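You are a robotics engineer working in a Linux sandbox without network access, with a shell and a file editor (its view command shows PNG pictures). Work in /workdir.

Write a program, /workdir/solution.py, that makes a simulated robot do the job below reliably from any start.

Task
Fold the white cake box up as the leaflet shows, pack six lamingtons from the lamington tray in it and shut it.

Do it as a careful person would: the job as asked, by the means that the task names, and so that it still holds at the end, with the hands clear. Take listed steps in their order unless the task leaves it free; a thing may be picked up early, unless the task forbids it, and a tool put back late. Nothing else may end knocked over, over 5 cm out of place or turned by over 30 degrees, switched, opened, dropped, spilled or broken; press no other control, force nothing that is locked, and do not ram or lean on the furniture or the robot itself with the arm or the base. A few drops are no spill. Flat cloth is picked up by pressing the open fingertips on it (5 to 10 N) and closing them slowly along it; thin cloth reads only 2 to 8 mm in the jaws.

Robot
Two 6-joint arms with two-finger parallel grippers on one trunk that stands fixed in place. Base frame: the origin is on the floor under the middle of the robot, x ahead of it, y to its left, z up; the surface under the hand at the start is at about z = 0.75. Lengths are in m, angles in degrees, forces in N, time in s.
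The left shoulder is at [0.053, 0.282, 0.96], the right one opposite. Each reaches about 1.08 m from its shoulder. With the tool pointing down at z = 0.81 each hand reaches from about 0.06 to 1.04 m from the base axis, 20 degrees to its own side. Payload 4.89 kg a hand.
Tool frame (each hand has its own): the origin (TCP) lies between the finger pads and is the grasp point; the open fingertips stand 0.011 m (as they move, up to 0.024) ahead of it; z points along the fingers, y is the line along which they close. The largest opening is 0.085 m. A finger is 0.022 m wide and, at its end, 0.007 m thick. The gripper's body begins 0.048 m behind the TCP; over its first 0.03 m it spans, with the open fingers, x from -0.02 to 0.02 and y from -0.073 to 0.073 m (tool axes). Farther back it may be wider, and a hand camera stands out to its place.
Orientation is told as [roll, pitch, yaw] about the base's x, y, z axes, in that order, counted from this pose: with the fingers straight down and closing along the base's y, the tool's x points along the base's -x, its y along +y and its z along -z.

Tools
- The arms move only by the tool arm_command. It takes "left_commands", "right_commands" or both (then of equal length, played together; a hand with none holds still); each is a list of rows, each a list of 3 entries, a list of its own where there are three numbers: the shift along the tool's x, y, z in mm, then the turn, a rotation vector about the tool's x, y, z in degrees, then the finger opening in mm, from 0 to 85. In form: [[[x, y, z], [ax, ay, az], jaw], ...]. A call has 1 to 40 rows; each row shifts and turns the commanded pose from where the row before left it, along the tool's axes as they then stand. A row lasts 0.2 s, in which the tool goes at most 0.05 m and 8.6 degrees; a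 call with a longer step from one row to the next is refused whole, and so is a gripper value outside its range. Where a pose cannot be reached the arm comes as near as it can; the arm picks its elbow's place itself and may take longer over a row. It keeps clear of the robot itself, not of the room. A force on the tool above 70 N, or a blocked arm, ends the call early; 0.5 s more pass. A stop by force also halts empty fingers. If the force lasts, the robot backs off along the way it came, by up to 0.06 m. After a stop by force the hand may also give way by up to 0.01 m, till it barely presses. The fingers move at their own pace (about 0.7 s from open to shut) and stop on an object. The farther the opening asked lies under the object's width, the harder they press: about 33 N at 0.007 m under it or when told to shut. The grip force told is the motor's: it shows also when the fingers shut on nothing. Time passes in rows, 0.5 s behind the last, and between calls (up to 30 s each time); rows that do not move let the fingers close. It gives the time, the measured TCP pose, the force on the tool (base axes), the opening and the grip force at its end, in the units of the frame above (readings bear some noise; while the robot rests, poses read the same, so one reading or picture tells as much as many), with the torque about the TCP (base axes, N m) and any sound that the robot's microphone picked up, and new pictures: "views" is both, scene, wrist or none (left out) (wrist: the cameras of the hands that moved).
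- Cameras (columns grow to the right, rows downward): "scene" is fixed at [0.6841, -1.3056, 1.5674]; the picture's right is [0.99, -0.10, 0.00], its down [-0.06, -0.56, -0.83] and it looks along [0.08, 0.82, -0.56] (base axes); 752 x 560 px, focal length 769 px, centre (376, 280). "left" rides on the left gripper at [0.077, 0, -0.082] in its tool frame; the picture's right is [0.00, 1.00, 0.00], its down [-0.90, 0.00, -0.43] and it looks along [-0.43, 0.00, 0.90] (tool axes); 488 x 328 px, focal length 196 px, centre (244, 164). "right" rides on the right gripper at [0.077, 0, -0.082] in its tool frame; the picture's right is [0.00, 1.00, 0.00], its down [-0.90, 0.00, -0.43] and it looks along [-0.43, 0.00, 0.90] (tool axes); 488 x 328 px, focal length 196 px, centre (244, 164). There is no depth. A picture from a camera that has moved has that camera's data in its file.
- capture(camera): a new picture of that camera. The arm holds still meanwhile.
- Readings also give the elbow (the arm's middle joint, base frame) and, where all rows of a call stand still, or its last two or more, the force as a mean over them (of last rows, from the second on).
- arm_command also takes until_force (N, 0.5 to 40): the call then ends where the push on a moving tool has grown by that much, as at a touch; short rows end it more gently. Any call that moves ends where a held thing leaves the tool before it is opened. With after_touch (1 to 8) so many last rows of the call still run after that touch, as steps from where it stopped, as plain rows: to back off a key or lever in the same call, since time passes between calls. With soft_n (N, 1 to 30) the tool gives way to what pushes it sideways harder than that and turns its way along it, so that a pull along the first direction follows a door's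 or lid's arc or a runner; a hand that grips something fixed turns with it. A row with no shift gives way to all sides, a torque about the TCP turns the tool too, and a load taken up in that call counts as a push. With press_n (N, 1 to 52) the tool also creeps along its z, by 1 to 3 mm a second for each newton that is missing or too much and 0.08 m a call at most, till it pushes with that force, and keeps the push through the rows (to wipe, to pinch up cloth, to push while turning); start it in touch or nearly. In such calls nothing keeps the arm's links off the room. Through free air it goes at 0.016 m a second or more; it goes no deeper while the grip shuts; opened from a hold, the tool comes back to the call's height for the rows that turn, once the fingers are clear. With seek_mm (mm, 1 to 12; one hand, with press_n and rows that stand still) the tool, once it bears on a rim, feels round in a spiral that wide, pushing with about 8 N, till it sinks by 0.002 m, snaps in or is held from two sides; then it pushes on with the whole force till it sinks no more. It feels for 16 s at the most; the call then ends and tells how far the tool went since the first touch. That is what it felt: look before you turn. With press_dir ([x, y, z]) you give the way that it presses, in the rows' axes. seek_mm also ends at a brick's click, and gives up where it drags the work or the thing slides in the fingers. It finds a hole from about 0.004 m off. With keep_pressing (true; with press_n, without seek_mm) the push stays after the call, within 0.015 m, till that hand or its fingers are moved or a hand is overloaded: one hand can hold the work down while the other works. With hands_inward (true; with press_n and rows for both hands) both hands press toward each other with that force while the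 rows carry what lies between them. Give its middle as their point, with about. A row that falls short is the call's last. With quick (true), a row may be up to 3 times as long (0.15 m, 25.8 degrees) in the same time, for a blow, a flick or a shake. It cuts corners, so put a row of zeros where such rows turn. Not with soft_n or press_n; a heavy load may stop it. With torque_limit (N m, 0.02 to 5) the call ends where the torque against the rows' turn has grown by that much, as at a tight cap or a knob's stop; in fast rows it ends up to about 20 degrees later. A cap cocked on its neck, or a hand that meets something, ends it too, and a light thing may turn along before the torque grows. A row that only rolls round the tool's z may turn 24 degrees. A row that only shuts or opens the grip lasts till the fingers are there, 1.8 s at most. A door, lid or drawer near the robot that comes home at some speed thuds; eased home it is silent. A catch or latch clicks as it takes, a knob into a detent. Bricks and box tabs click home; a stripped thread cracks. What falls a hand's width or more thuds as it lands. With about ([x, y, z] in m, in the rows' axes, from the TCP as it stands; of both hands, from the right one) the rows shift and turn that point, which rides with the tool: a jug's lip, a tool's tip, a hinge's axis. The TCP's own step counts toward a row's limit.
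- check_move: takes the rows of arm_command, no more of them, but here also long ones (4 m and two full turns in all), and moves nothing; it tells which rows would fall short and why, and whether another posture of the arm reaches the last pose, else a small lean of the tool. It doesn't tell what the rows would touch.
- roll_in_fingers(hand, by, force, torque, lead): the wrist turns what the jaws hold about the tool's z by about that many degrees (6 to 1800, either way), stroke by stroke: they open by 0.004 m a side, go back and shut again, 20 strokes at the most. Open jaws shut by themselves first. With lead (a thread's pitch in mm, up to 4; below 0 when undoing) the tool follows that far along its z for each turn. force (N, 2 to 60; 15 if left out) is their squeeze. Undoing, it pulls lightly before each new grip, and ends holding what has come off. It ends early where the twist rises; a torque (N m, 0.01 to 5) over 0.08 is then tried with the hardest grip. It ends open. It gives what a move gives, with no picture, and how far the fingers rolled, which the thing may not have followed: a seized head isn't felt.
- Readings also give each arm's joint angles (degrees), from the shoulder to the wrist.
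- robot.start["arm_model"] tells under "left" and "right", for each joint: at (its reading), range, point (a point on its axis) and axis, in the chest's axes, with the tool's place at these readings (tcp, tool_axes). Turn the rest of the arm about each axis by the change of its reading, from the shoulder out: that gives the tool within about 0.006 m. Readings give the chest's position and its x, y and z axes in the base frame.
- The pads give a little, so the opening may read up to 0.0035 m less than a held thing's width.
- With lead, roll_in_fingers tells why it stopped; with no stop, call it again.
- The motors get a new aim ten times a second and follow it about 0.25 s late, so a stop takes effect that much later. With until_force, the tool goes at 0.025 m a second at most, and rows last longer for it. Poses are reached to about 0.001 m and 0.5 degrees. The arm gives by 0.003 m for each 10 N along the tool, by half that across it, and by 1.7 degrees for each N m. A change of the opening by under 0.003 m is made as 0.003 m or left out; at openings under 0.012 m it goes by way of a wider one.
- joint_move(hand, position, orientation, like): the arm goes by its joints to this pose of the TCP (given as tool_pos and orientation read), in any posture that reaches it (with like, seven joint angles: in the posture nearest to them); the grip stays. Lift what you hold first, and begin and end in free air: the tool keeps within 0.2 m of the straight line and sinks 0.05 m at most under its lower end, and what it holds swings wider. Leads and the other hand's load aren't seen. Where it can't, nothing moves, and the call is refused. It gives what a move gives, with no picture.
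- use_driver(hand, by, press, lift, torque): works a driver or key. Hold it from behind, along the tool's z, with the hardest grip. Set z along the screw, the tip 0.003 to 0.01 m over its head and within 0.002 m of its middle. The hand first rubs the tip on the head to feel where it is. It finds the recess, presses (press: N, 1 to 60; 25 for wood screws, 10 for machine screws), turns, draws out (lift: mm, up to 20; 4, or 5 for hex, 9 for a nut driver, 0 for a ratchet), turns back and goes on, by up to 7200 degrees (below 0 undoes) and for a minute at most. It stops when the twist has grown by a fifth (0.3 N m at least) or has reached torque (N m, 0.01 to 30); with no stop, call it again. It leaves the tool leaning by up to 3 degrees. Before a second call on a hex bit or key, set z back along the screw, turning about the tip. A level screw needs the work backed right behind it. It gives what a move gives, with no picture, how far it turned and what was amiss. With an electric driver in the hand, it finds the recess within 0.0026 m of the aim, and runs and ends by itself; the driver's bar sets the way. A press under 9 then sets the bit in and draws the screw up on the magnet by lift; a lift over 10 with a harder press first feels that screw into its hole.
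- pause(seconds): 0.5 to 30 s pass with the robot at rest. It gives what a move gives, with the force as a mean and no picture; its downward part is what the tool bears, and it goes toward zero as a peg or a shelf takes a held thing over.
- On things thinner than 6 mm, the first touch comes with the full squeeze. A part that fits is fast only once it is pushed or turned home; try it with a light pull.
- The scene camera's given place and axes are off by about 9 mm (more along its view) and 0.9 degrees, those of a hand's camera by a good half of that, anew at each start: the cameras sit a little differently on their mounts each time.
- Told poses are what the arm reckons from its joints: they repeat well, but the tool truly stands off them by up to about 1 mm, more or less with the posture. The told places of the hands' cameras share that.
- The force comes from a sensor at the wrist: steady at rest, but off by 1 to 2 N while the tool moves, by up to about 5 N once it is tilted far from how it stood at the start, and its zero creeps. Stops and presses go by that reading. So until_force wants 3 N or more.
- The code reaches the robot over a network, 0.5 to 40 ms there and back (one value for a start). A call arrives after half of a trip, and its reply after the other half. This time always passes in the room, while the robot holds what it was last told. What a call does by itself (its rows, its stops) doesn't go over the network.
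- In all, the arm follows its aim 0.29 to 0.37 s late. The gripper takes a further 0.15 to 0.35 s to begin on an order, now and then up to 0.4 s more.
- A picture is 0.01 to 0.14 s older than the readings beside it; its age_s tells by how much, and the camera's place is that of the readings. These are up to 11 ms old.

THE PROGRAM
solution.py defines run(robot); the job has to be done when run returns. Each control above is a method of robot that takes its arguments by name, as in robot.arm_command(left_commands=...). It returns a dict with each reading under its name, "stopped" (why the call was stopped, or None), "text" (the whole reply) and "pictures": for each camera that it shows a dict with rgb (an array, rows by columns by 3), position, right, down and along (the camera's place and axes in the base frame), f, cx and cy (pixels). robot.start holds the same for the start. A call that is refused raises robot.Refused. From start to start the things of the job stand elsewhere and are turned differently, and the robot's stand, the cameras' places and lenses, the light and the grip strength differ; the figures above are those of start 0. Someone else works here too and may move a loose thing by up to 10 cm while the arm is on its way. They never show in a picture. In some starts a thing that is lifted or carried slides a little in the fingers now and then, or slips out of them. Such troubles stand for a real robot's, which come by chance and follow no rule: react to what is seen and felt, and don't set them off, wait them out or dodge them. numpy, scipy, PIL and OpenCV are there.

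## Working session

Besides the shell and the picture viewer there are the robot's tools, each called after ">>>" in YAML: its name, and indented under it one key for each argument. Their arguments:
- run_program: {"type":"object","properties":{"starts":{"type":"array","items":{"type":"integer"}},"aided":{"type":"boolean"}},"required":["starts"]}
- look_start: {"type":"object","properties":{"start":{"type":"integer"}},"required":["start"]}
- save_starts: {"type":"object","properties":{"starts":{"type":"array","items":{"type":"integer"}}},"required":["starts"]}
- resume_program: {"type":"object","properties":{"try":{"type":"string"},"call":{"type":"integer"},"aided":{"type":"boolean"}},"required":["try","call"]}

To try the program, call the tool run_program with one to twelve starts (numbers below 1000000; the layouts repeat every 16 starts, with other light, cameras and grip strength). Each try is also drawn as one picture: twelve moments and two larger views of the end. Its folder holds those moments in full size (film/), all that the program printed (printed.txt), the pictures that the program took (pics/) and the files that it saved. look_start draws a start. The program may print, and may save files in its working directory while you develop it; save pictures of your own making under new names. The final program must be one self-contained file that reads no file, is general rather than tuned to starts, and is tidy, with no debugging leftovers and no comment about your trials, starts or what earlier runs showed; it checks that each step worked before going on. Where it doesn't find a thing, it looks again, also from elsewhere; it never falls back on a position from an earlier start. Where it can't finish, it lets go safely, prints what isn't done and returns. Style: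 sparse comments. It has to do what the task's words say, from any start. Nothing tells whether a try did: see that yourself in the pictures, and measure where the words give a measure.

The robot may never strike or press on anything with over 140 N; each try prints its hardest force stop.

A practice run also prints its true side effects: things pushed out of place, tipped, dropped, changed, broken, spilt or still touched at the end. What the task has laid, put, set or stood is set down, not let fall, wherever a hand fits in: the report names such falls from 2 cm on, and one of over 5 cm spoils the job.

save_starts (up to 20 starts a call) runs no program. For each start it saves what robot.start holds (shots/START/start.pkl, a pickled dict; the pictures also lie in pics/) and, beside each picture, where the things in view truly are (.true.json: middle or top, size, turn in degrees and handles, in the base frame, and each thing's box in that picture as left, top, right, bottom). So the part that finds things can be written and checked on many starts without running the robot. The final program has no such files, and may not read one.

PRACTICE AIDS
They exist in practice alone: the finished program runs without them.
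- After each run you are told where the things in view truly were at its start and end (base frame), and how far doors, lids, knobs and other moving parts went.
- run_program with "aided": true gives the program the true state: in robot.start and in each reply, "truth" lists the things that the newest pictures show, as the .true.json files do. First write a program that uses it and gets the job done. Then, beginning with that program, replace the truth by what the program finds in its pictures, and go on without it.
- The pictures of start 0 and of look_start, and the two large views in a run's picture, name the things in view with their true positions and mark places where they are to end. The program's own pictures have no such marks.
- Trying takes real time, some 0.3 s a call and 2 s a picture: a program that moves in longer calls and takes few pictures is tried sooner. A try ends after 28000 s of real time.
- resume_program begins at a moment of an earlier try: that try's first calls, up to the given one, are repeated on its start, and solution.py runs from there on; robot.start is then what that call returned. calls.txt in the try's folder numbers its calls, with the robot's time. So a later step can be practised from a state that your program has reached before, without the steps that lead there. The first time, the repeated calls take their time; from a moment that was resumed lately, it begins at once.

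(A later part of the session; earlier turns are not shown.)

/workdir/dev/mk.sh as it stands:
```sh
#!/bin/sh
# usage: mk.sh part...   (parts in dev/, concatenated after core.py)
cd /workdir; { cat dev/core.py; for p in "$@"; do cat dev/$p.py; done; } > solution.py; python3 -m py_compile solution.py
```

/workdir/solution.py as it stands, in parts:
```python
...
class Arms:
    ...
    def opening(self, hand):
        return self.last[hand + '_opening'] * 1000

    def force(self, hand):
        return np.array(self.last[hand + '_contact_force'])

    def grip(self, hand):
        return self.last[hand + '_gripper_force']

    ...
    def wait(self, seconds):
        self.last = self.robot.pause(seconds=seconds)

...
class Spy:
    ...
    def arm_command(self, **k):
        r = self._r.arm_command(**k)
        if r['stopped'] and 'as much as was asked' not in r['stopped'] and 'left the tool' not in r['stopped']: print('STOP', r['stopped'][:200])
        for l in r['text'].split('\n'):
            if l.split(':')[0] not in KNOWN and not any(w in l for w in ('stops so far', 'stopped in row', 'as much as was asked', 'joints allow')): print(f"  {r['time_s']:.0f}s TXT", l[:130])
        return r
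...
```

```bash
cd /workdir; cat dev/model.py; cat dev/dbg.py
```

```text
TABLE = 750.0


def unit(v):
    return v / np.linalg.norm(v, axis=-1, keepdims=True)


def wrap(deg, period=360.0):
    return (deg + period / 2) % period - period / 2


def taper(*steps):
    """An outline that is the same left and right, from (length, half width) pairs."""
    return [(s, -t) for s, t in steps] + [(s, t) for s, t in steps[::-1]]


class Shape:
    """Convex panels, each hinged to an earlier one: name -> (parent, place, heading, outline).

    A state is a dict of x, y, z, yaw and the fold angle of each panel."""

    def __init__(self, panels, half=0.0, spacing=5.0):
        self.panels, self.half, self.names = panels, half, list(panels)
        self.turned = {name: rot(Z, panel[2]) for name, panel in panels.items()}
        self.corners = [np.array(panel[3], float) for panel in panels.values()]
        self.walls = np.zeros((len(panels), max(map(len, self.corners)), 3))
        samples = []
        for i, corners in enumerate(self.corners):
            for j, (a, b) in enumerate(zip(corners, np.roll(corners, -1, axis=0))):
                normal = unit(np.array([b[1] - a[1], a[0] - b[0]]))
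                normal *= np.sign(normal @ (a - corners.mean(axis=0)))
                self.walls[i, j] = *normal, -normal @ a
                n = int(round(np.linalg.norm(b - a) / spacing))
                samples += [(i, *(a + (b - a) * (k + 0.5) / n), *normal) for k in range(n)]
        samples = np.array(samples)
        self.owner, self.spot, self.normal = samples[:, 0].astype(int), samples[:, 1:3], samples[:, 3:]
        flat = self.frames(dict(x=0, y=0, z=0, yaw=0))
        beside = self.points(flat, self.spot + self.normal * 0.8, 0.0)
        self.cut = np.isinf(self.hits(flat, Z * 1e4, beside)) & (half > 0)

    def frames(self, state):
        R, p = {None: rot(Z, state['yaw'])}, {None: np.array([state['x'], state['y'], state['z']], float)}
        for name, (parent, place, _, _) in self.panels.items():
            c, s = np.cos(np.radians(state.get(name, 0.0))), np.sin(np.radians(state.get(name, 0.0)))
            p[name] = p[parent] + R[parent] @ place
            R[name] = R[parent] @ self.turned[name] @ np.array([[c, 0, -s], [0, 1, 0], [s, 0, c]])
        return np.array([R[n] for n in self.names]), np.array([p[n] for n in self.names])

    def points(self, frames, spot, lift):
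        R, p = frames
        return p[self.owner] + np.einsum('nij,nj->ni', R[self.owner], np.c_[spot, lift + 0 * self.owner])

    def hits(self, frames, eye, points):
        """How far along each ray the first panel lies; the point itself is at 1."""
        R, p = frames
        start, ray = np.einsum('pi,pij->pj', eye - p, R)[:, None], (points - eye) @ R
        t = -start[..., 2] / (ray[..., 2] + 1e-9)
        at = start + t[..., None] * ray
        at[..., 2] = 1
        inside = (at @ self.walls.transpose(0, 2, 1)).max(axis=2) <= 0
        return np.where(inside & (t > 0), t, np.inf).min(axis=0)

    def edges(self, state, view):
        """The edge samples that should show, their faces' side, their pixels and their outward normals there."""
        frames = R, p = self.frames(state)
        side = np.sign(np.einsum('pi,pi->p', view.eye - p, R[:, :, 2]))[self.owner]
        at = self.points(frames, self.spot, side * self.half)
        out = self.points(frames, self.spot + self.normal, side * self.half) - at
        face, back = R[self.owner, :, 2] * side[:, None], unit(view.eye - at)
        cut = self.cut & (np.sum(out * back, axis=1) > 0.5)
        slant = np.sum(face * back, axis=1)
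        bare = np.isinf(self.hits(frames, view.eye, at + out * 1.5 / np.maximum(slant, 0.2)[:, None] - face * self.half))
        shown = self.hits(frames, view.eye, at) > 0.985
        pixel = view.project(at)
        along = unit(view.project(at + np.cross(face, out)) - pixel + 1e-9)
        normal = along[:, ::-1] * [1, -1]
        normal *= np.sign(np.sum(normal * (view.project(at + out - face * cut[:, None]) - pixel), axis=1))[:, None]
        keep = shown & (cut | bare & (slant > 0.2)) & (view.sample(view.usable, pixel) > 0.5)
        return keep, side * self.half, pixel, normal

    def polygons(self, state):
        return [p + corners @ R[:, :2].T for R, p, corners in zip(*self.frames(state), self.corners)]


def block(length, width, height, spacing):
    panels = {'top': (None, (0, 0, height), 0, taper((-length / 2, width / 2), (length / 2, width / 2)))}
    for k in range(4):
        far, wide = (width, length) if k % 2 else (length, width)
        panels[k] = ('top', heading(90 * k) * far / 2, 90 * k, taper((0, wide / 2), (height, wide / 2)))
    return Shape(panels, 0.0, spacing)


def blank():
    panels = {
        'base': (None, (0, 0, HALF), 0, taper((-74, 96.5), (74, 96.5))),
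        'front': ('base', (74, 0, 0), 0, taper((0, 96.5), (55, 96.5))),
        'ridge': ('front', (55, 0, 0), 0, taper((0, 93), (6.6, 93))),
        'inner': ('ridge', (6.6, 0, 0), 0, taper((0, 93), (51.4, 90.5))),
        'back': ('base', (-74, 0, 0), 180, taper((0, 96.5), (55, 96.5))),
        'lid': ('back', (55, 0, 0), 0, taper((0, 94), (138, 94))),
        'flap': ('lid', (138, 0, 0), 0, taper((0, 88), (46, 76)))}
    ear = [(0, 3.5), (58, 3.5), (58, 41.5), (39, 51.5), (0, 51.5)]
    wing = [(0, 6), (9, 7.5), (18, 13), (27.5, 23), (37, 38), (47, 56), (47, 110.5), (0, 129.5)]
    for side in (-1, 1):
        panels['side', side] = ('base', (0, side * 96.5, 0), side * 90, taper((0, 71), (55, 71)))
        panels['wing', side] = ('lid', (0, -side * 92.5, 0), -side * 90, [(d, side * s) for d, s in wing])
        for end in (-1, 1):
            panels['ear', side, end] = (('side', side), (0, -side * end * 71, 0), -side * end * 90, [(s, side * end * t) for s, t in ear])
    return Shape(panels, HALF)


BOX, TRAY, CAKE, ROOMY = blank(), block(183, 263, 10, 6.0), block(40, 40, 30, 10.0), block(47, 47, 30, 10.0)
SOLID = dict.fromkeys(range(4), -90.0)
POSE = dict(x=30.0, y=30.0, yaw=10.0)


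class View:
    """A picture with the maps that the fits read: `pale` and `plain` mark card, `dull` the tray, `crumb` cake."""

    def __init__(self, picture, mount, hand=()):
        self.picture = picture
        self.remount(mount)
        red, green, blue = cv2.split(cv2.GaussianBlur(picture['rgb'].astype(np.float32), (0, 0), 0.8))
        ratio = cv2.blur(blue, (3, 3)) / (cv2.blur(red, (3, 3)) + 1)
        wood = (red > np.percentile(red, 55)) & (ratio < 0.7)
        light, limit = (np.median(red[wood]), np.median(ratio[wood]) + 0.14) if wood.any() else (200.0, 0.69)
        self.pale = np.float32((blue - limit * red) / (cv2.GaussianBlur(red, (0, 0), 5) + 0.1 * light) / 0.14)
        clear = np.zeros_like(red)
        clear[3:-3, 3:-3] = 1
        for part in hand:
            self.blot(clear, part)
        dark = cv2.morphologyEx(np.uint8(red < 0.2 * light), cv2.MORPH_OPEN, np.ones((6, 6)))
        self.usable = clear * (cv2.dilate(dark, np.ones((7, 7))) == 0)
        self.plain = np.float32(np.clip((ratio - limit) / 0.06, -1, 1) * self.usable)
        self.dull = np.float32(np.clip(np.maximum((ratio - limit) / 0.06, (0.6 - red / light) / 0.1), -1, 1) * clear)
        dx, dy = np.gradient(np.log(green + 0.15 * light))
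        xx, xy, yy = (cv2.GaussianBlur(t, (0, 0), 2.2) for t in (dx * dx, dx * dy, dy * dy))
        speckle = np.sqrt(np.maximum((xx + yy) / 2 - np.hypot((xx - yy) / 2, xy), 0)) * clear
        speckle *= cv2.erode(2 * green - red, np.ones((9, 9))) < 0.5 * light
        level = np.clip(0.35 * np.percentile(speckle, 99.5), 0.02, 0.04)
        self.crumb = np.float32(np.clip((speckle / level - 1) * 2.5, -1, 1) * clear)

    def blot(self, image, points):
        hull = cv2.convexHull(np.int32(np.clip(self.project(points), -5000, 5000)))
        cv2.fillConvexPoly(image, hull, 0)

    def remount(self, mount):
        axes = np.array([self.picture[k] for k in ('right', 'down', 'along')], float)
        self.eye = np.array(self.picture['position']) * 1000 + mount[:3] @ axes
        self.axes = Rot.from_rotvec(mount[3:], degrees=True).as_matrix() @ axes

    def project(self, points):
        d = (points - self.eye) @ self.axes.T
        return d[..., :2] / np.maximum(d[..., 2:], 1e-3) * self.picture['f'] + [self.picture['cx'] - 0.5, self.picture['cy'] - 0.5]

    def sample(self, image, pixels):
        grid = np.float32(np.clip(pixels, -1e4, 1e4)).reshape(len(pixels), -1, 2)
        return cv2.remap(image, grid, None, cv2.INTER_LINEAR).reshape(pixels.shape[:-1])

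    def steps(self, image, pixel, normal, offsets):
        """How much the image falls across each edge, at these offsets along its normal."""
        at = pixel[:, None] + offsets[:, None] * normal[:, None]
        along = normal[:, None, ::-1] * [1.5, -1.5]
        side = lambda s: sum(self.sample(image, at + s * normal[:, None] + k * along) for k in (-1, 0, 1)) / 3
        return (side(-1.5) - side(1.5)) * self.sample(self.usable, at)


def match(shape, state, view, channel, reach):
    """The edge samples for which the picture has an edge within reach, and where it lies."""
    keep, lift, pixel, normal = shape.edges(state, view)
    offsets = np.arange(-reach - 1, reach + 1.1, 0.5)
    fall = view.steps(getattr(view, channel), pixel, normal, offsets)
    best = np.argmax(fall * (1 - 0.5 * (offsets / (reach + 1)) ** 2), axis=1)
    peak = fall[np.arange(len(best)), best]
    weight = np.maximum(fall - 0.6 * peak[:, None], 0) * (np.abs(offsets - offsets[best][:, None]) <= 2) + 1e-9
    offset = weight @ offsets / weight.sum(axis=1)
    found = keep & (peak > 0.35) & (np.abs(offset) < reach)
    return found, keep, lift, pixel + normal * offset[:, None], normal, np.minimum(peak, 1.2)


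def fit(shape, state, views, spread, channel='pale', reaches=(9, 6, 4, 3, 2.5), mount=None):
    """Move the state's keys in `spread`, and a camera's mount if given, onto the pictures' edges.

    Gives the state, the mount and the share of the expected edges that was found."""
    keys = list(spread)
    start = np.array([state.get(k, 0.0) for k in keys] + ([] if mount is None else list(mount)))
    sigma = np.array(list(spread.values()) + ([] if mount is None else [3.5, 3.5, 9.0, 0.45, 0.45, 0.45]))

    def unpack(x):
        if mount is not None:
            for view in views:
                view.remount(x[-6:])
        return {**state, **dict(zip(keys, x))}

    def misses(x):
        frames = shape.frames(unpack(x))
        return np.concatenate([np.sum((view.project(shape.points(frames, shape.spot, lift)) - target) * normal, axis=1)[found]
                               for view, (found, _, lift, target, normal, _) in zip(views, matches)])

    x = start.copy()
    for reach in reaches:
        matches = [match(shape, unpack(x), view, channel, reach) for view in views]
        miss, strength = misses(x), np.concatenate([m[5][m[0]] for m in matches])
        J = np.array([(misses(x + d) - miss) / 0.05 for d in np.eye(len(x)) * 0.05]).T
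        step = np.zeros(len(x))
        for scale in (reach / 2, reach / 3, reach / 4):
            w = 0.5 * strength / (1 + ((miss + J @ step) / scale) ** 2)
            step = np.linalg.solve(J.T * w @ J + np.diag(sigma ** -2.0), (start - x) / sigma ** 2 - J.T @ (w * miss))
        x = x + step
    share = np.sum(np.abs(miss + J @ step) < 1.5) / max(sum(m[1].sum() for m in matches), 50)
    return unpack(x), x[-6:], share


def scan(shape, state, view, key):
    """The value of one angle at which the most edges are borne out."""
    def score(angle):
        keep, _, pixel, normal = shape.edges({**state, key: angle}, view)
        fall = view.steps(view.pale, pixel, normal, np.array([-1.0, 0.0, 1.0])).max(axis=1)
        return np.sum(np.clip(fall[keep] / 0.8, 0, 1) - 0.3) - min(2.0, 0.1 * abs(angle - state.get(key, 0.0)))
    return max(np.arange(0, 112, 2.0), key=score)


def ground(views, channel, centre, reach, cell):
    """A map seen from straight above on the level plane through a point, and its cells' places."""
    steps = np.arange(-reach, reach + 1) * cell
    grid = np.stack(np.meshgrid(steps, steps, [0.0]), axis=-1)[:, :, 0] + centre
    return np.clip(sum(view.sample(getattr(view, channel), view.project(grid)) for view in views), -1, 1), grid


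def search(shape, state, views, reach, turns, channel='plain', cell=5.0, height=0.0):
    """The place and turn near a state at which the shape best covers a map; also how well, up to 1."""
    eye, centre = views[0].eye, np.array([state['x'], state['y'], state['z'] + height])

    def shadows(yaw):
        cast = [eye + (p - eye) * ((centre[2] - eye[2]) / (p[:, 2:] - eye[2])) for p in shape.polygons({**state, 'yaw': yaw})]
        return [(p - centre)[:, :2] / cell for p in cast]

    size = int(max(np.linalg.norm(p, axis=1).max() for p in shadows(state['yaw']))) + 10
    image, grid = ground(views, channel, centre, int(reach / cell) + size, cell)
    best = state, -1.0
    for yaw in state['yaw'] + turns:
        mask = np.zeros((2 * size + 1,) * 2, np.float32)
        for p in shadows(yaw):
            cv2.fillPoly(mask, [np.int32((p + size) * 8)], 1, shift=3)
        kernel = mask - cv2.GaussianBlur(mask, (0, 0), 3.5)
        _, top, _, (i, j) = cv2.minMaxLoc(cv2.matchTemplate(image, kernel / np.abs(kernel).sum(), cv2.TM_CCORR))
        if top > best[1]:
            best = {**state, 'x': grid[j + size, i + size, 0], 'y': grid[j + size, i + size, 1], 'yaw': yaw}, top
    return best


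def cover(view, cake):
    """How speckled the top of a cake would be, from -1 to 1."""
    return ground([view], 'crumb', [cake['x'], cake['y'], cake['z'] + 30], 6, 2.5)[0].mean()


def find_cakes(view, foot, known=()):
    """The cakes in a picture, apart from known ones."""
    crumb, cakes = view.crumb.copy(), []
    forget = lambda cake: view.blot(view.crumb, np.vstack(ROOMY.polygons(cake)))
    for cake in known:
        forget(cake)
    for _ in range(12):
        image, grid = ground([view], 'crumb', [*view.eye[:2], foot + 30], 120, 3.0)
        _, top, _, (i, j) = cv2.minMaxLoc(cv2.blur(image, (13, 13)))
        if top < 0.35:
            break
        guess = dict(x=grid[j, i, 0], y=grid[j, i, 1], z=foot, yaw=0.0) | SOLID
        cake, score = search(CAKE, guess, [view], 15, np.arange(0, 90, 5.0), 'crumb', 1.5, 30)
        if score > 0.17 and cover(view, cake) > 0.6:
            cakes.append(cake)
            forget(cake)
        view.blot(view.crumb, CAKE.polygons(guess)[0])
    view.crumb = crumb
    return cakes


def hand_parts(p, R, jaw, whole):
    """Rough solids around a hand's fingers and knuckles, and perhaps its body."""
    tip, y = finger_length(jaw), jaw / 2
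    parts = [[(14, y - 3, tip + 3), (14, y + 11, tip + 3), (16, y - 3, -20), (16, y + 20, -20)],
             [(22, y - 5, -18), (22, y + 42, -18), (22, y - 16, -55), (22, y + 48, -55)]]
    parts = [[(a * x, b * w, z) for x, w, z in part for a in (-1, 1)] for part in parts for b in (-1, 1)]
    if whole:
        parts.append([(x, w, z) for x in (-45, 45) for w in (-55, 55) for z in (-45, -200)])
        parts.append([(x, w, z) for x in (45, 105) for w in (-28, 28) for z in (-65, -130)])
    return [p + np.array(part) @ R.T for part in parts]


def frame(state):
    return Frame(state['x'], state['y'], state['z'], state['yaw'])


def stand(place, **more):
    return dict(zip('xyz', place.origin), yaw=place.yaw, **more)


class Sight:
    """What is known of the box, the tray and the hand cameras' mounts."""

    def __init__(self, arms):
        self.arms, self.mounts = arms, {}
        self.box = self.tray = None
        self.springy = set()

    def view(self, camera):
        a = self.arms
        picture = a.robot.capture(camera=camera)['pictures'][camera]
        hands = [part for h in HANDS for part in hand_parts(*a.measured(h), a.opening(h), h != camera)]
        return View(picture, self.mounts.get(camera, np.zeros(6)), hands)

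    def survey(self, scene, views):
        """Find the flat box and the full tray anywhere ahead."""
        middle = Frame(750, 0, TABLE, 0)
        self.box, score = search(BOX, stand(middle), views + [scene], 500, np.arange(0, 360, 4.0))
        cakes = np.array([frame(cake).origin for view in views for cake in find_cakes(view, TABLE + 4)])
        if score < 0.35 or not len(cakes):
            return False
        x, y, _ = cakes[np.argmin(np.linalg.norm(cakes[:, None] - cakes, axis=2).sum(axis=1))]
        self.tray, score = search(TRAY, stand(Frame(x, y, TABLE, 0)) | SOLID, views + [scene], 130, np.arange(0, 180, 4.0), 'dull')
        return score > 0.3

    def fit(self, shape, state, hand, view, angles=(), **options):
        """Until a camera is calibrated, its mount may give as well."""
        mount = None if hand in self.mounts else np.zeros(6)
        state, _, share = fit(shape, state, [view], POSE | dict.fromkeys(angles, 6.0), mount=mount, **options)
        return state, share

    def calibrate(self, hand, views):
        state, mount, share = fit(BOX, self.box, views, POSE, reaches=(12, 9, 6, 4, 3, 2.5, 2.5), mount=np.zeros(6))
        check(share > 0.65, 'the views of the flat box disagree')
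        self.box, self.mounts[hand] = state, mount

    def find_tray(self, hand, view):
        guess, score = search(TRAY, self.tray, [view], 130, np.arange(-90, 90, 3.0), 'dull')
        state, share = self.fit(TRAY, guess, hand, view, channel='dull')
        if score > 0.4 and share > 0.45:
            self.tray = state
        return self.tray is state

    def find_box(self, hand, view, folds=(), guesses=()):
        """Follow the box from its last state: the angles in `folds` are measured anew, `guesses` are other likely angles."""
        starts = [self.box] + [self.box | guess for guess in guesses]
        starts += [search(BOX, start, [view], 130, np.arange(-45, 46, 3.0))[0] for start in starts]
        fits = [self.fit(BOX, start, hand, view, self.springy) for start in starts]
        state, share = max(fits, key=lambda f: f[1] + 0.04 * (f is fits[0]))
        for key in folds:
            angle = scan(BOX, state, view, key)
            if abs(angle - state.get(key, 0.0)) > 12:
                state, share = self.fit(BOX, state | {key: angle}, hand, view, self.springy)
        if share > 0.45:
            self.box = state
        return self.box is state



import pickle
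np.set_printoptions(suppress=True, precision=1, linewidth=200)
_N = {'front wall': 'front', 'wall top': 'ridge', 'inner wall': 'inner', 'back wall': 'back', 'lid': 'lid', 'lid flap': 'flap'}
for _n, _s in (('left', -1), ('right', 1)):
    _N[_n + ' side'] = ('side', _s); _N[_n + ' lid wing'] = ('wing', _s); _N[_n + ' front ear'] = ('ear', _s, 1); _N[_n + ' back ear'] = ('ear', _s, -1)
D = dict(n=0, truth=[], job=None, step='')
_short = lambda k: k if isinstance(k, str) else k[0][0] + ''.join('-+'[i > 0] for i in k[1:])
def _t(): return f"{D['job'].arms.last['time_s']:.0f}s"
KNOWN = {'time_s', 'chest position', 'chest axes'} | {h + k for h in HANDS for k in ('_tool_pos', '_orientation', '_contact_force', '_torque', '_opening', '_gripper_force', '_joint angles', '_elbow', '_mean force', '_still pressing with')}
class Spy:
    def __init__(self, robot): self._r = robot
    def __getattr__(self, k): return getattr(self._r, k)
    def arm_command(self, **k):
        r = self._r.arm_command(**k)
        if r['stopped'] and 'as much as was asked' not in r['stopped'] and 'left the tool' not in r['stopped']: print('STOP', r['stopped'][:200])
        for l in r['text'].split('\n'):
            if l.split(':')[0] not in KNOWN and not any(w in l for w in ('stops so far', 'stopped in row', 'as much as was asked', 'joints allow')): print(f"  {r['time_s']:.0f}s TXT", l[:130])
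        return r
    def capture(self, camera):
        r = self._r.capture(camera=camera); a = D['job'].arms
        D['truth'] = r.get('truth', []); D['n'] += 1
        pickle.dump(dict(tag=D['step'], hand=camera, pic=r['pictures'][camera], tools={h: a.measured(h) + (a.opening(h),) for h in HANDS}, truth=D['truth'], time=a.last['time_s'],
                         box=D['job'].sight.box, tray=D['job'].sight.tray, mounts=D['job'].sight.mounts, springy=D['job'].sight.springy), open(f"look_{D['n']:03d}.pkl", 'wb'))
        return r
_init = Job.__init__
def init(self, robot):
    D['job'] = self; _init(self, Spy(robot))
Job.__init__ = init
_fit = Sight.fit
def sfit(self, *a, **k):
    r = _fit(self, *a, **k); D.setdefault('fits', []).append(r); return r
Sight.fit = sfit
_find = Sight.find_box
def find(self, hand, view, folds=(), guesses=()):
    D['fits'] = []
    ok = _find(self, hand, view, folds, guesses); s = self.box
    share = [f[1] for f in D['fits'] if f[0] is s] or [max(f[1] for f in D['fits'])]
    o = f"{_t()} #{D['n']} {hand[0]} {'box' if ok else 'LOST'} {s['x']:.0f} {s['y']:.0f} {s['yaw'] % 360:.1f} sh{share[0]:.2f}"
    T = {_N.get(t['name'][15:]): t['now'] for t in D['truth'] if 'now' in t}
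    for t in D['truth']:
        if t['name'] == 'white cake box': o += f" err{np.array([s['x'] - t['centre'][0] * 1000, s['y'] - t['centre'][1] * 1000, wrap(s['yaw'] - t['yaw'] + 90)])}"
    for k in sorted(set(folds) | self.springy | {k for g in guesses[:1] for k in g}, key=str):
        o += f" {_short(k)}={s.get(k, 0):.0f}" + (f"/{T[k]:.0f}" if k in T else '')
    print(o)
    return ok
Sight.find_box = find
_tray = Sight.find_tray
def tray(self, hand, view):
    ok = _tray(self, hand, view); s = self.tray
    if D['step'] != 'pack' or not ok: print(f"{_t()} #{D['n']} {'tray' if ok else 'TRAYLOST'} {s['x']:.0f} {s['y']:.0f} {s['yaw'] % 180:.1f} sh{D['fits'][-1][1]:.2f}", *[(t['centre'], t['yaw']) for t in D['truth'] if t['name'] == 'lamington tray'])
    return ok
Sight.find_tray = tray
_cal = Sight.calibrate
def cal(self, hand, views):
    _cal(self, hand, views); print('mount', hand, self.mounts[hand])
Sight.calibrate = cal
_attempt = attempt
def attempt(job, step):
    D['step'] = step.__name__; print('==', D['step'])
    return _attempt(job, step)
def _after(name, show):
    f = getattr(Job, name)
    def g(self, *a, **k):
        r = f(self, *a, **k); print(' ', _t(), name, show(self, r, *a)); return r
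    setattr(Job, name, g)
def _hand(self, h): a = self.arms; return f"{self.box.into(a.tip(h))} F{self.box.R.T @ a.force(h)} j{a.opening(h):.1f}"
_after('feel_table', lambda s, r, *a: f'{r[0]:.1f}')
_after('squeeze_front', lambda s, r: _hand(s, 'left'))
_after('pick', lambda s, r, g, jaw: f"#{D['n']} {g.origin} {g.yaw:.0f} j{jaw:.0f} -> " + (f"{r.origin - g.origin} {r.yaw - g.yaw:.0f} grip {s.arms.grip('left')} j{s.arms.opening('left'):.1f}" if r else 'NONE'))
_after('set_down', lambda s, r, spot: f"{r} z{s.arms.tip('left')[2] - 70 - spot.origin[2]:.1f}")
def _spheres(p, R, jaw):
    S = []
    for sg in (-1, 1):
        S += [(0, sg * (jaw / 2 + 4), 12, 11), (0, sg * (jaw / 2 + 8), -8, 12), (0, sg * (jaw * .35 + 22), -28, 16), (0, sg * (44 + jaw * .12), -55, 20)]
    S += [(0, 0, -68, 22), (0, 0, -110, 42), (0, 0, -150, 42), (0, 0, -200, 45), (0, 0, -250, 55), (77, 0, -95, 26), (50, 0, -120, 20)]
    S = np.array(S, float)
    return p + S[:, :3] @ R.T, S[:, 3]
def _gap(A, B):
    (p, r), (q, s) = _spheres(*A), _spheres(*B)
    return (np.linalg.norm(p[:, None] - q[None], axis=2) - r[:, None] - s[None]).min()
_go = Arms.go
def go(self, step=45.0, turn=8.4, **k):
    P = {h: self.steps(h, k[h], step, turn) if k.get(h) else [self.aim[h]] for h in HANDS}
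    g = min(_gap(P['left'][min(i, len(P['left']) - 1)], P['right'][min(i, len(P['right']) - 1)]) for i in range(max(map(len, P.values()))))
    if g < 12: print(f'CLOSE {g:.0f} at {_t()}')
    ok = _go(self, step, turn, **k)
    for h in HANDS:
        F = np.linalg.norm(self.force(h))
        if k.get(h) and 'press_n' not in k and (F > 16 or D['step'] == 'shut' and F > 5): print(f'  {_t()} force {h[0]}', _hand(D['job'], h))
    return ok
Arms.go = go
```

```bash
cd /workdir; cut -c1-230 runs/043_start5/printed.txt | head -150; wc runs/043_start5/printed.txt runs/043_start5/calls.txt
```

```text
== find_things
== make_room
5s #4 tray 742 77 127.4 sh0.91 ([0.743, 0.074, 0.756], 128.0)
22s #5 tray 745 182 126.6 sh0.84 ([0.745, 0.178, 0.756], 127.0)
== square_up
25s #6 r box 724 -343 86.2 sh0.93 err[ 3.1 -8.9  0.2]
38s #7 r box 714 -223 88.2 sh0.92 err[ 2.8 -7.2  0.2]
49s #8 r box 711 -206 89.4 sh0.92 err[ 2.4 -8.1 -0.6]
  56s TXT right hand out of reach, approached as far as the arm can: row 12 (row 12: joint 6 at its end (1 is at the shoulder); short by 0.0
mount right [ 6.2 -1.   3.8 -0.3  0.1  0.1]
mount left [-0.1 -1.4 -2.7  0.5 -0.2 -0. ]
== fold_sides
83s #17 r box 709 -198 89.5 sh0.93 err[ 0.4  0.  -0.5] s-=0 s+=0/0
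89s #18 r box 709 -198 89.5 sh0.96 err[ 0.3  0.  -0.5]
  98s feel_table -0.4
  122s feel_table -0.5
143s #19 r box 711 -198 89.7 sh0.91 err[ 0.4 -0.3 -0.3] s-=80/79 s+=79/79
== fold_back_ears
152s #20 r box 710 -198 89.8 sh0.84 err[ 0.4  0.3 -0.2] e--=0/-1 e+-=0/-0 s-=79/79 s+=79/79
158s #21 r box 711 -198 89.8 sh0.86 err[ 0.7  0.4 -0.2] s-=79/79 s+=78/79
186s #22 r box 711 -198 89.9 sh0.86 err[-0.4  0.  -0.1] e--=87 e+-=87/87 s-=73/70 s+=71/70
== fold_front_ears
194s #23 r box 710 -197 89.9 sh0.91 err[ 0.2  1.2 -0.1] e-+=0/-1 e++=0/-0 s-=73/70 s+=70/70
200s #24 r box 710 -197 89.9 sh0.92 err[-1.   1.2 -0.1] s-=73 s+=71/70
222s #25 r box 710 -197 89.9 sh0.94 err[-0.9  1.3 -0.1] e-+=82/80 e++=82/80 s-=73 s+=71/71
== raise_front
231s #26 l box 710 -196 89.7 sh0.76 err[-1.3  1.8 -0.3] s-=71/71 s+=72/71 front=0/-1
238s #27 l box 710 -196 90.0 sh0.73 err[-0.6  2.3 -0. ] s-=72/71 s+=71/71
  246s feel_table -0.8
263s #28 l box 712 -196 90.3 sh0.76 err[-0.1  2.7  0.3] s-=72/71 s+=71/71 front=40/39
== roll_front
271s #29 l box 710 -197 90.0 sh0.76 err[-0.7  1.5 -0. ] s-=70/71 s+=72/71 front=39/38 inner=0/1 ridge=0/1
280s #30 l box 710 -196 90.0 sh0.72 err[-0.7  1.8 -0. ] s-=90/90 s+=72 front=38/37
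  331s squeeze_front [69.9  0.5 11.7] F[-6.6 -0.4  1.3] j9.7
  340s TXT heard: click, click
  340s force l [66.7 -0.1 57.5] F[ 0.8  4.4 19.2] j0.0
353s #31 l box 712 -200 89.4 sh0.93 err[ 1.3  0.6 -0.6] s-=93/89 s+=88/90 front=89/90 inner=92/94 ridge=87/85
== fold_lid_flaps
358s #32 r box 711 -202 90.3 sh0.88 err[-0.5 -0.9  0.3] w-=0/0 w+=0/0 flap=0/0
362s #33 r box 712 -200 89.6 sh0.90 err[ 0.8  1.2 -0.4]
377s #34 r box 709 -84 89.5 sh0.90 err[ 1.3  0.3 -0.5]
382s #35 r box 708 -85 90.2 sh0.93 err[-0.1 -1.2  0.2]
388s #36 r box 709 -85 90.0 sh0.92 err[ 0.5 -1.2  0. ]
  396s feel_table -0.4
  421s feel_table -0.4
439s #37 r box 711 -85 89.9 sh0.79 err[ 0.9 -0.3 -0.1] w-=94/95 w+=94/95
  445s feel_table -0.6
459s #38 r box 711 -85 90.0 sh0.77 err[0.6 0.4 0. ] flap=59/59
== raise_back
468s #39 r box 709 -84 89.4 sh0.67 err[ 1.3  0.3 -0.6] back=0/-0
475s #40 r box 709 -84 89.5 sh0.66 err[ 1.2  0.2 -0.5]
498s #41 r box 710 -84 89.9 sh0.75 err[ 0.9  1.3 -0.1] back=22 lid=4
== pack
506s #42 r box 711 -84 89.7 sh0.80 err[ 1.8  0.6 -0.3] back=21/26 lid=7/-1
509s #43 l box 709 -88 90.1 sh0.67 err[-0.2 -2.5  0.1] back=21 lid=4
  524s pick #45 [706.8 101.9 754. ] 130 j60 -> [0.  1.5 0. ] 6 grip 3.6 j35.3
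527s #46 r box 711 -85 89.6 sh0.86 err[ 2.2  0.4 -0.4] back=20/26 lid=7
  533s set_down True z15.7
536s #47 l box 709 -86 90.3 sh0.67 err[-0.5 -1.4  0.3] back=21 lid=4
  554s pick #49 [768.5 148.7 754. ] 125 j60 -> [0. 0. 0.] -3 grip 2.8 j30.0
557s #50 r box 711 -85 89.6 sh0.85 err[ 2.4  0.3 -0.4] back=20/26 lid=8
  564s set_down True z15.8
566s #51 l box 709 -87 90.3 sh0.66 err[-0.4 -1.7  0.3] back=21 lid=4
  585s pick #53 [661.8 164.2 754. ] 125 j60 -> [0. 0. 0.] -3 grip 6.9 j27.5
588s #54 r box 710 -85 89.9 sh0.90 err[ 1.3 -0.2 -0.1] back=20/26 lid=9
  595s set_down True z15.9
597s #55 l box 708 -86 90.3 sh0.67 err[-0.6 -1.3  0.3] back=21 lid=4
  610s pick #57 [827.6 194.1 754. ] 130 j60 -> [1.5 0.  0. ] 0 grip 13.9 j29.2
packing: a lamington slipped
== pack
617s #58 r box 711 -84 89.9 sh0.88 err[ 1.6  0.5 -0.1] back=20/26 lid=8/-1
621s #59 l box 708 -87 90.2 sh0.66 err[-0.6 -2.   0.2] back=20 lid=5
  639s pick #61 [830.2 194.9 754. ] 135 j60 -> [0. 0. 0.] -12 grip 5.4 j27.9
642s #62 r box 711 -85 89.8 sh0.90 err[ 1.6  0.2 -0.2] back=20 lid=8
  649s set_down True z15.2
651s #63 l box 708 -87 90.2 sh0.67 err[-0.6 -1.6  0.2] back=21 lid=4
  676s pick #65 [722.7 207.2 754. ] 130 j60 -> NONE
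679s #66 l box 708 -87 90.3 sh0.67 err[-0.7 -1.7  0.3] back=21 lid=4
  696s pick #68 [720.6 207.2 754. ] 125 j60 -> [0. 0. 0.] 9 grip 2.7 j26.0
700s #69 r box 710 -85 89.9 sh0.88 err[ 1.5  0.3 -0.1] back=20 lid=7
  706s set_down True z15.1
708s #70 l box 708 -87 90.3 sh0.67 err[-0.7 -1.6  0.3] back=21 lid=4
  721s pick #72 [782.9 254.5 754. ] 125 j60 -> [0.  1.5 0. ] -6 grip 3.5 j35.3
725s #73 r box 710 -85 90.0 sh0.85 err[ 1.   0.1 -0. ] back=20 lid=8
  731s set_down True z15.5
734s #74 l box 708 -87 90.2 sh0.67 err[-0.5 -1.6  0.2] back=21 lid=3
== shut
740s #75 r box 710 -83 89.8 sh0.85 err[ 0.6  1.7 -0.2] back=23 flap=59 lid=5
744s #76 r box 711 -84 89.7 sh0.76 err[ 1.9  0.8 -0.3] back=22/26 lid=4/-1
750s #77 r box 711 -84 89.8 sh0.78 err[ 1.7  0.6 -0.2] back=22 lid=4
  772s force r [-4.  -0.2 75.3] F[-3.2  1.4  6.6] j19.9
781s #78 r box 712 -81 89.9 sh0.78 err[ 1.9  2.  -0.1] back=87 flap=90/90 lid=93/90
802s #79 r box 711 -179 89.8 sh0.77 err[ 2.5  1.9 -0.2] back=86/88 flap=90/88 lid=97/91
814s #80 r box 711 -179 89.8 sh0.77 err[ 1.9  1.7 -0.2] back=86/88 flap=90/88 lid=102/92
== return_tray
820s #81 tray 747 177 126.5 sh0.74 ([0.745, 0.179, 0.756], 127.0)
836s #82 tray 749 73 126.1 sh0.74 ([0.747, 0.074, 0.756], 127.0)
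The box is folded, packed and shut.
   98  1044  5550 runs/043_start5/printed.txt
  454  1816 10328 runs/043_start5/calls.txt
  552  2860 15878 total
```

```bash
cd /workdir; awk '$0 ~ / 5[1-9][0-9]\.| 6[01][0-9]\./' runs/043_start5/calls.txt | head -90; head -3 runs/043_start5/calls.txt; ls runs/043_start5 | head -20; grep -h "pick\|grip" runs/042_start*/printed.txt | head -30
```

```text
258 512.8 s arm_command
259 512.9 s capture
260 515.1 s arm_command
261 516.2 s arm_command
262 516.2 s capture
263 517.1 s arm_command
264 519.4 s arm_command
265 520.9 s arm_command
266 523.0 s arm_command
267 523.8 s arm_command
268 526.7 s arm_command
269 526.8 s capture
270 530.4 s arm_command
271 531.9 s arm_command
272 533.3 s arm_command
273 535.7 s arm_command
274 535.7 s capture
275 539.0 s arm_command
276 539.0 s capture
277 542.4 s arm_command
278 543.3 s arm_command
279 543.3 s capture
280 544.2 s arm_command
281 546.5 s arm_command
282 548.0 s arm_command
283 550.1 s arm_command
284 551.0 s arm_command
285 552.9 s arm_command
286 553.8 s arm_command
287 557.1 s arm_command
288 557.1 s capture
289 560.5 s arm_command
290 562.0 s arm_command
291 563.5 s arm_command
292 565.6 s arm_command
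293 565.6 s capture
294 568.9 s arm_command
295 569.0 s capture
296 571.4 s arm_command
297 572.3 s arm_command
298 572.3 s capture
299 573.2 s arm_command
300 575.5 s arm_command
301 577.2 s arm_command
302 579.2 s arm_command
303 580.1 s arm_command
304 582.3 s arm_command
305 583.2 s arm_command
306 584.7 s arm_command
307 588.0 s arm_command
308 588.0 s capture
309 591.6 s arm_command
310 593.1 s arm_command
311 594.6 s arm_command
312 596.7 s arm_command
313 596.8 s capture
314 600.0 s arm_command
315 600.0 s capture
316 602.2 s arm_command
317 603.1 s arm_command
318 603.2 s capture
319 604.1 s arm_command
320 606.4 s arm_command
321 607.8 s arm_command
322 610.1 s arm_command
323 610.9 s arm_command
324 612.4 s arm_command
325 615.6 s arm_command
326 617.2 s arm_command
327 617.3 s capture
1 0.0 s capture
2 0.1 s capture
3 0.1 s capture
calls.txt
film
film.png
look_001.pkl
look_002.pkl
look_003.pkl
look_004.pkl
look_005.pkl
look_006.pkl
look_007.pkl
look_008.pkl
look_009.pkl
look_010.pkl
look_011.pkl
look_012.pkl
look_013.pkl
look_014.pkl
look_015.pkl
look_016.pkl
look_017.pkl
```

```bash
cd /workdir; cp solution.py dev/sol_043.py; cat > dev/xg.py <<'EOF'
def run(robot):
    a = Arms(robot)
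    def show(tag): print(tag, a.last['time_s'], f"j{a.opening('left'):.1f} g{a.grip('left')} F{a.force('left')}", a.last['stopped'])
    show('start')
    def send(j, n):
        a.last = robot.arm_command(left_commands=[[[0,0,0],[0,0,0],j]]*n); show(f'send {j}x{n}')
    send(44, 2)
    a.wait(0.5); show('wait')
    send(34, 2)
    for _ in range(4):
        a.wait(0.5); show('wait')
    send(34, 2)
    for _ in range(3):
        a.wait(0.5); show('wait')
    print(a.last['text'])
EOF
dev/mk.sh xg; grep -n "def pick" -A22 dev/job_aided.py
```

```text
(no output)
```

>>> resume_program:
  try: "043_start5"
  call: 281

```text
start 5: the program ran to its end; ended at 559 s after 11 calls; force stops 0; side effects: cb tray was pushed out of place; lamington2 is still touched; picture: runs/044_start5/film.png
truly, at the start (base frame, m): white cake box middle [0.721, -0.334, 0.751], turned 176.0 degrees; lamington middle [0.72, 0.104, 0.769], turned 132.0 degrees; white cake box inside top [0.721, -0.336, 0.753], turned 176.0 degrees; lamington middle [0.78, 0.15, 0.769], turned 123.0 degrees; lamington middle [0.706, -0.003, 0.769], turned 134.0 degrees; lamington middle [0.826, 0.09, 0.769], turned 131.0 degrees; lamington middle [0.66, 0.057, 0.769], turned 125.0 degrees; lamington middle [0.766, 0.044, 0.769], turned 126.0 degrees; white cake box right side middle [0.598, -0.326, 0.751], turned to 0.0 degrees (shut 90.0, open 0.0); white cake box right front ear middle [0.604, -0.226, 0.751], turned to -0.0 degrees (shut 90.0, open 0.0); white cake box right back ear middle [0.591, -0.426, 0.751], turned to 0.0 degrees (shut 90.0, open 0.0); lamington tray middle [0.743, 0.074, 0.756], turned 128.0 degrees; white cake box front wall middle [0.728, -0.233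, 0.751], turned to -0.0 degrees (shut 90.0, open 0.0); white cake box wall top middle [0.73, -0.202, 0.751], turned to -0.0 degrees (shut 90.0, open 0.0); white cake box back wall middle [0.715, -0.436, 0.751], turned to -0.0 degrees (shut 90.0, open 0.0); white cake box inner wall middle [0.732, -0.171, 0.751], turned to -0.0 degrees (shut 90.0, open 0.0)
truly, at the end (base frame, m): white cake box middle [0.709, -0.085, 0.751], turned -180.0 degrees; lamington middle [0.766, -0.119, 0.768], turned 90.0 degrees; white cake box inside top [0.709, -0.086, 0.753], turned -180.0 degrees; lamington middle [0.769, 0.148, 0.769], turned 122.0 degrees; lamington middle [0.829, 0.194, 0.769], turned 130.0 degrees; lamington middle [0.662, 0.163, 0.769], turned 124.0 degrees; lamington middle [0.783, 0.255, 0.769], turned 122.0 degrees; lamington middle [0.722, 0.209, 0.769], turned 131.0 degrees; lamington tray middle [0.745, 0.179, 0.756], turned 127.0 degrees; white cake box lid flap middle [0.709, -0.335, 0.859], turned to 59.4 degrees (shut 90.0, open 0.0); white cake box left front ear middle [0.777, -0.014, 0.78], turned to 89.6 degrees (shut 90.0, open 0.0); white cake box front wall middle [0.709, -0.01, 0.779], turned to 89.5 degrees (shut 90.0, open 0.0); white cake box wall top middle [0.709, -0.014, 0.807], turned to 85.0 degrees (shut 90.0, open 0.0); white cake box inner wall middle [0.709, -0.018, 0.78], turned to 94.2 degrees (shut 90.0, open 0.0); white cake box right lid wing middle [0.619, -0.265, 0.826], turned to 94.7 degrees (shut 90.0, open 0.0); white cake box lid middle [0.709, -0.27, 0.806], turned to -0.9 degrees (shut 90.0, open 0.0)
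truly, parts that move: white cake box right side turns from 90 (shut) to 0 (open) degrees: 0 at the start, 0 to 134.1 on the way, 89.6 at the end; white cake box right front ear turns from 90 (shut) to 0 (open) degrees: -0 at the start, -0 to 148.6 on the way, 89.6 at the end; white cake box right back ear turns from 90 (shut) to 0 (open) degrees: 0 at the start, 0 to 153.1 on the way, 86.9 at the end; white cake box front wall turns from 90 (shut) to 0 (open) degrees: -0 at the start, -1.2 to 90.5 on the way, 89.5 at the end; white cake box wall top turns from 90 (shut) to 0 (open) degrees: -0 at the start, -0 to 97 on the way, 85 at the end; white cake box back wall turns from 90 (shut) to 0 (open) degrees: -0 at the start, -0.3 to 26.5 on the way, 26.5 at the end; white cake box inner wall turns from 90 (shut) to 0 (open) degrees: -0 at the start, -0 to 109.7 on the way, 94.2 at the end; white cake box right lid wing turns from 90 (shut) to 0 (open) degrees: 0 at the start, 0 to 161.9 on the way, 94.7 at the end
start 546.5 j60.5 g0.1 F[-0.6 -0.3  0.5] None
send 44x2 548.0 j44.3 g0.0 F[-0.7 -0.5  0.3] None
wait 549.0 j44.3 g0.0 F[-0.6 -0.1  0.4] None
send 34x2 551.1 j35.3 g2.2 F[-0.4 -0.2  0.1] stopped in row 2 (left hand): the held thing left the tool; the commanded pose is now the measured one
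wait 552.1 j34.9 g1.4 F[-0.5 -0.6 -0.1] None
wait 553.1 j34.9 g0.9 F[-0.8 -0.2  0. ] None
wait 554.2 j34.9 g1.1 F[-0.5 -0.4 -0.1] None
wait 555.2 j34.9 g1.4 F[-0.6 -0.2 -0.1] None
send 34x2 556.3 j34.9 g1.4 F[-0.6 -0.4 -0.2] None
wait 557.3 j34.9 g0.9 F[-0.7 -0.1  0. ] None
wait 558.4 j34.9 g1.5 F[-0.9 -0.4  0.1] None
wait 559.4 j34.9 g0.9 F[-0.7  0.1 -0.3] None
time_s: 559.4
left_tool_pos: [0.7685, 0.1488, 0.7865]
left_orientation: [-0.1, 0.2, -57.9]
left_contact_force: [-0.7, 0.1, -0.3]
left_mean force: [-0.6, -0.23, -0.04]
left_torque: [-0.02, -0.11, 0.01]
left_opening: 0.0349
left_gripper_force: 0.9
left_joint angles: [10.8, 48.5, 0.0, 74.3, 122.5, 90.1, -47.0]
left_elbow: [0.372, 0.3528, 1.241]
right_tool_pos: [0.6942, -0.3449, 0.9912]
right_orientation: [0.1, 0.0, -0.3]
right_contact_force: [-0.5, 0.4, -0.7]
right_mean force: [-0.62, 0.44, -0.82]
right_torque: [-0.08, -0.06, 0.0]
right_opening: 0.0853
right_gripper_force: 0.1
right_joint angles: [-5.4, 21.0, 0.0, 87.4, 108.4, 89.9, -5.1]
right_elbow: [0.212, -0.4271, 1.357]
chest position: [0.0001, 0.0001, 0.9599]
chest axes: [[1.0, 0.0, 0.0], [0.0, 1.0, 0.0], [0.0, 0.0, 1.0]]
```

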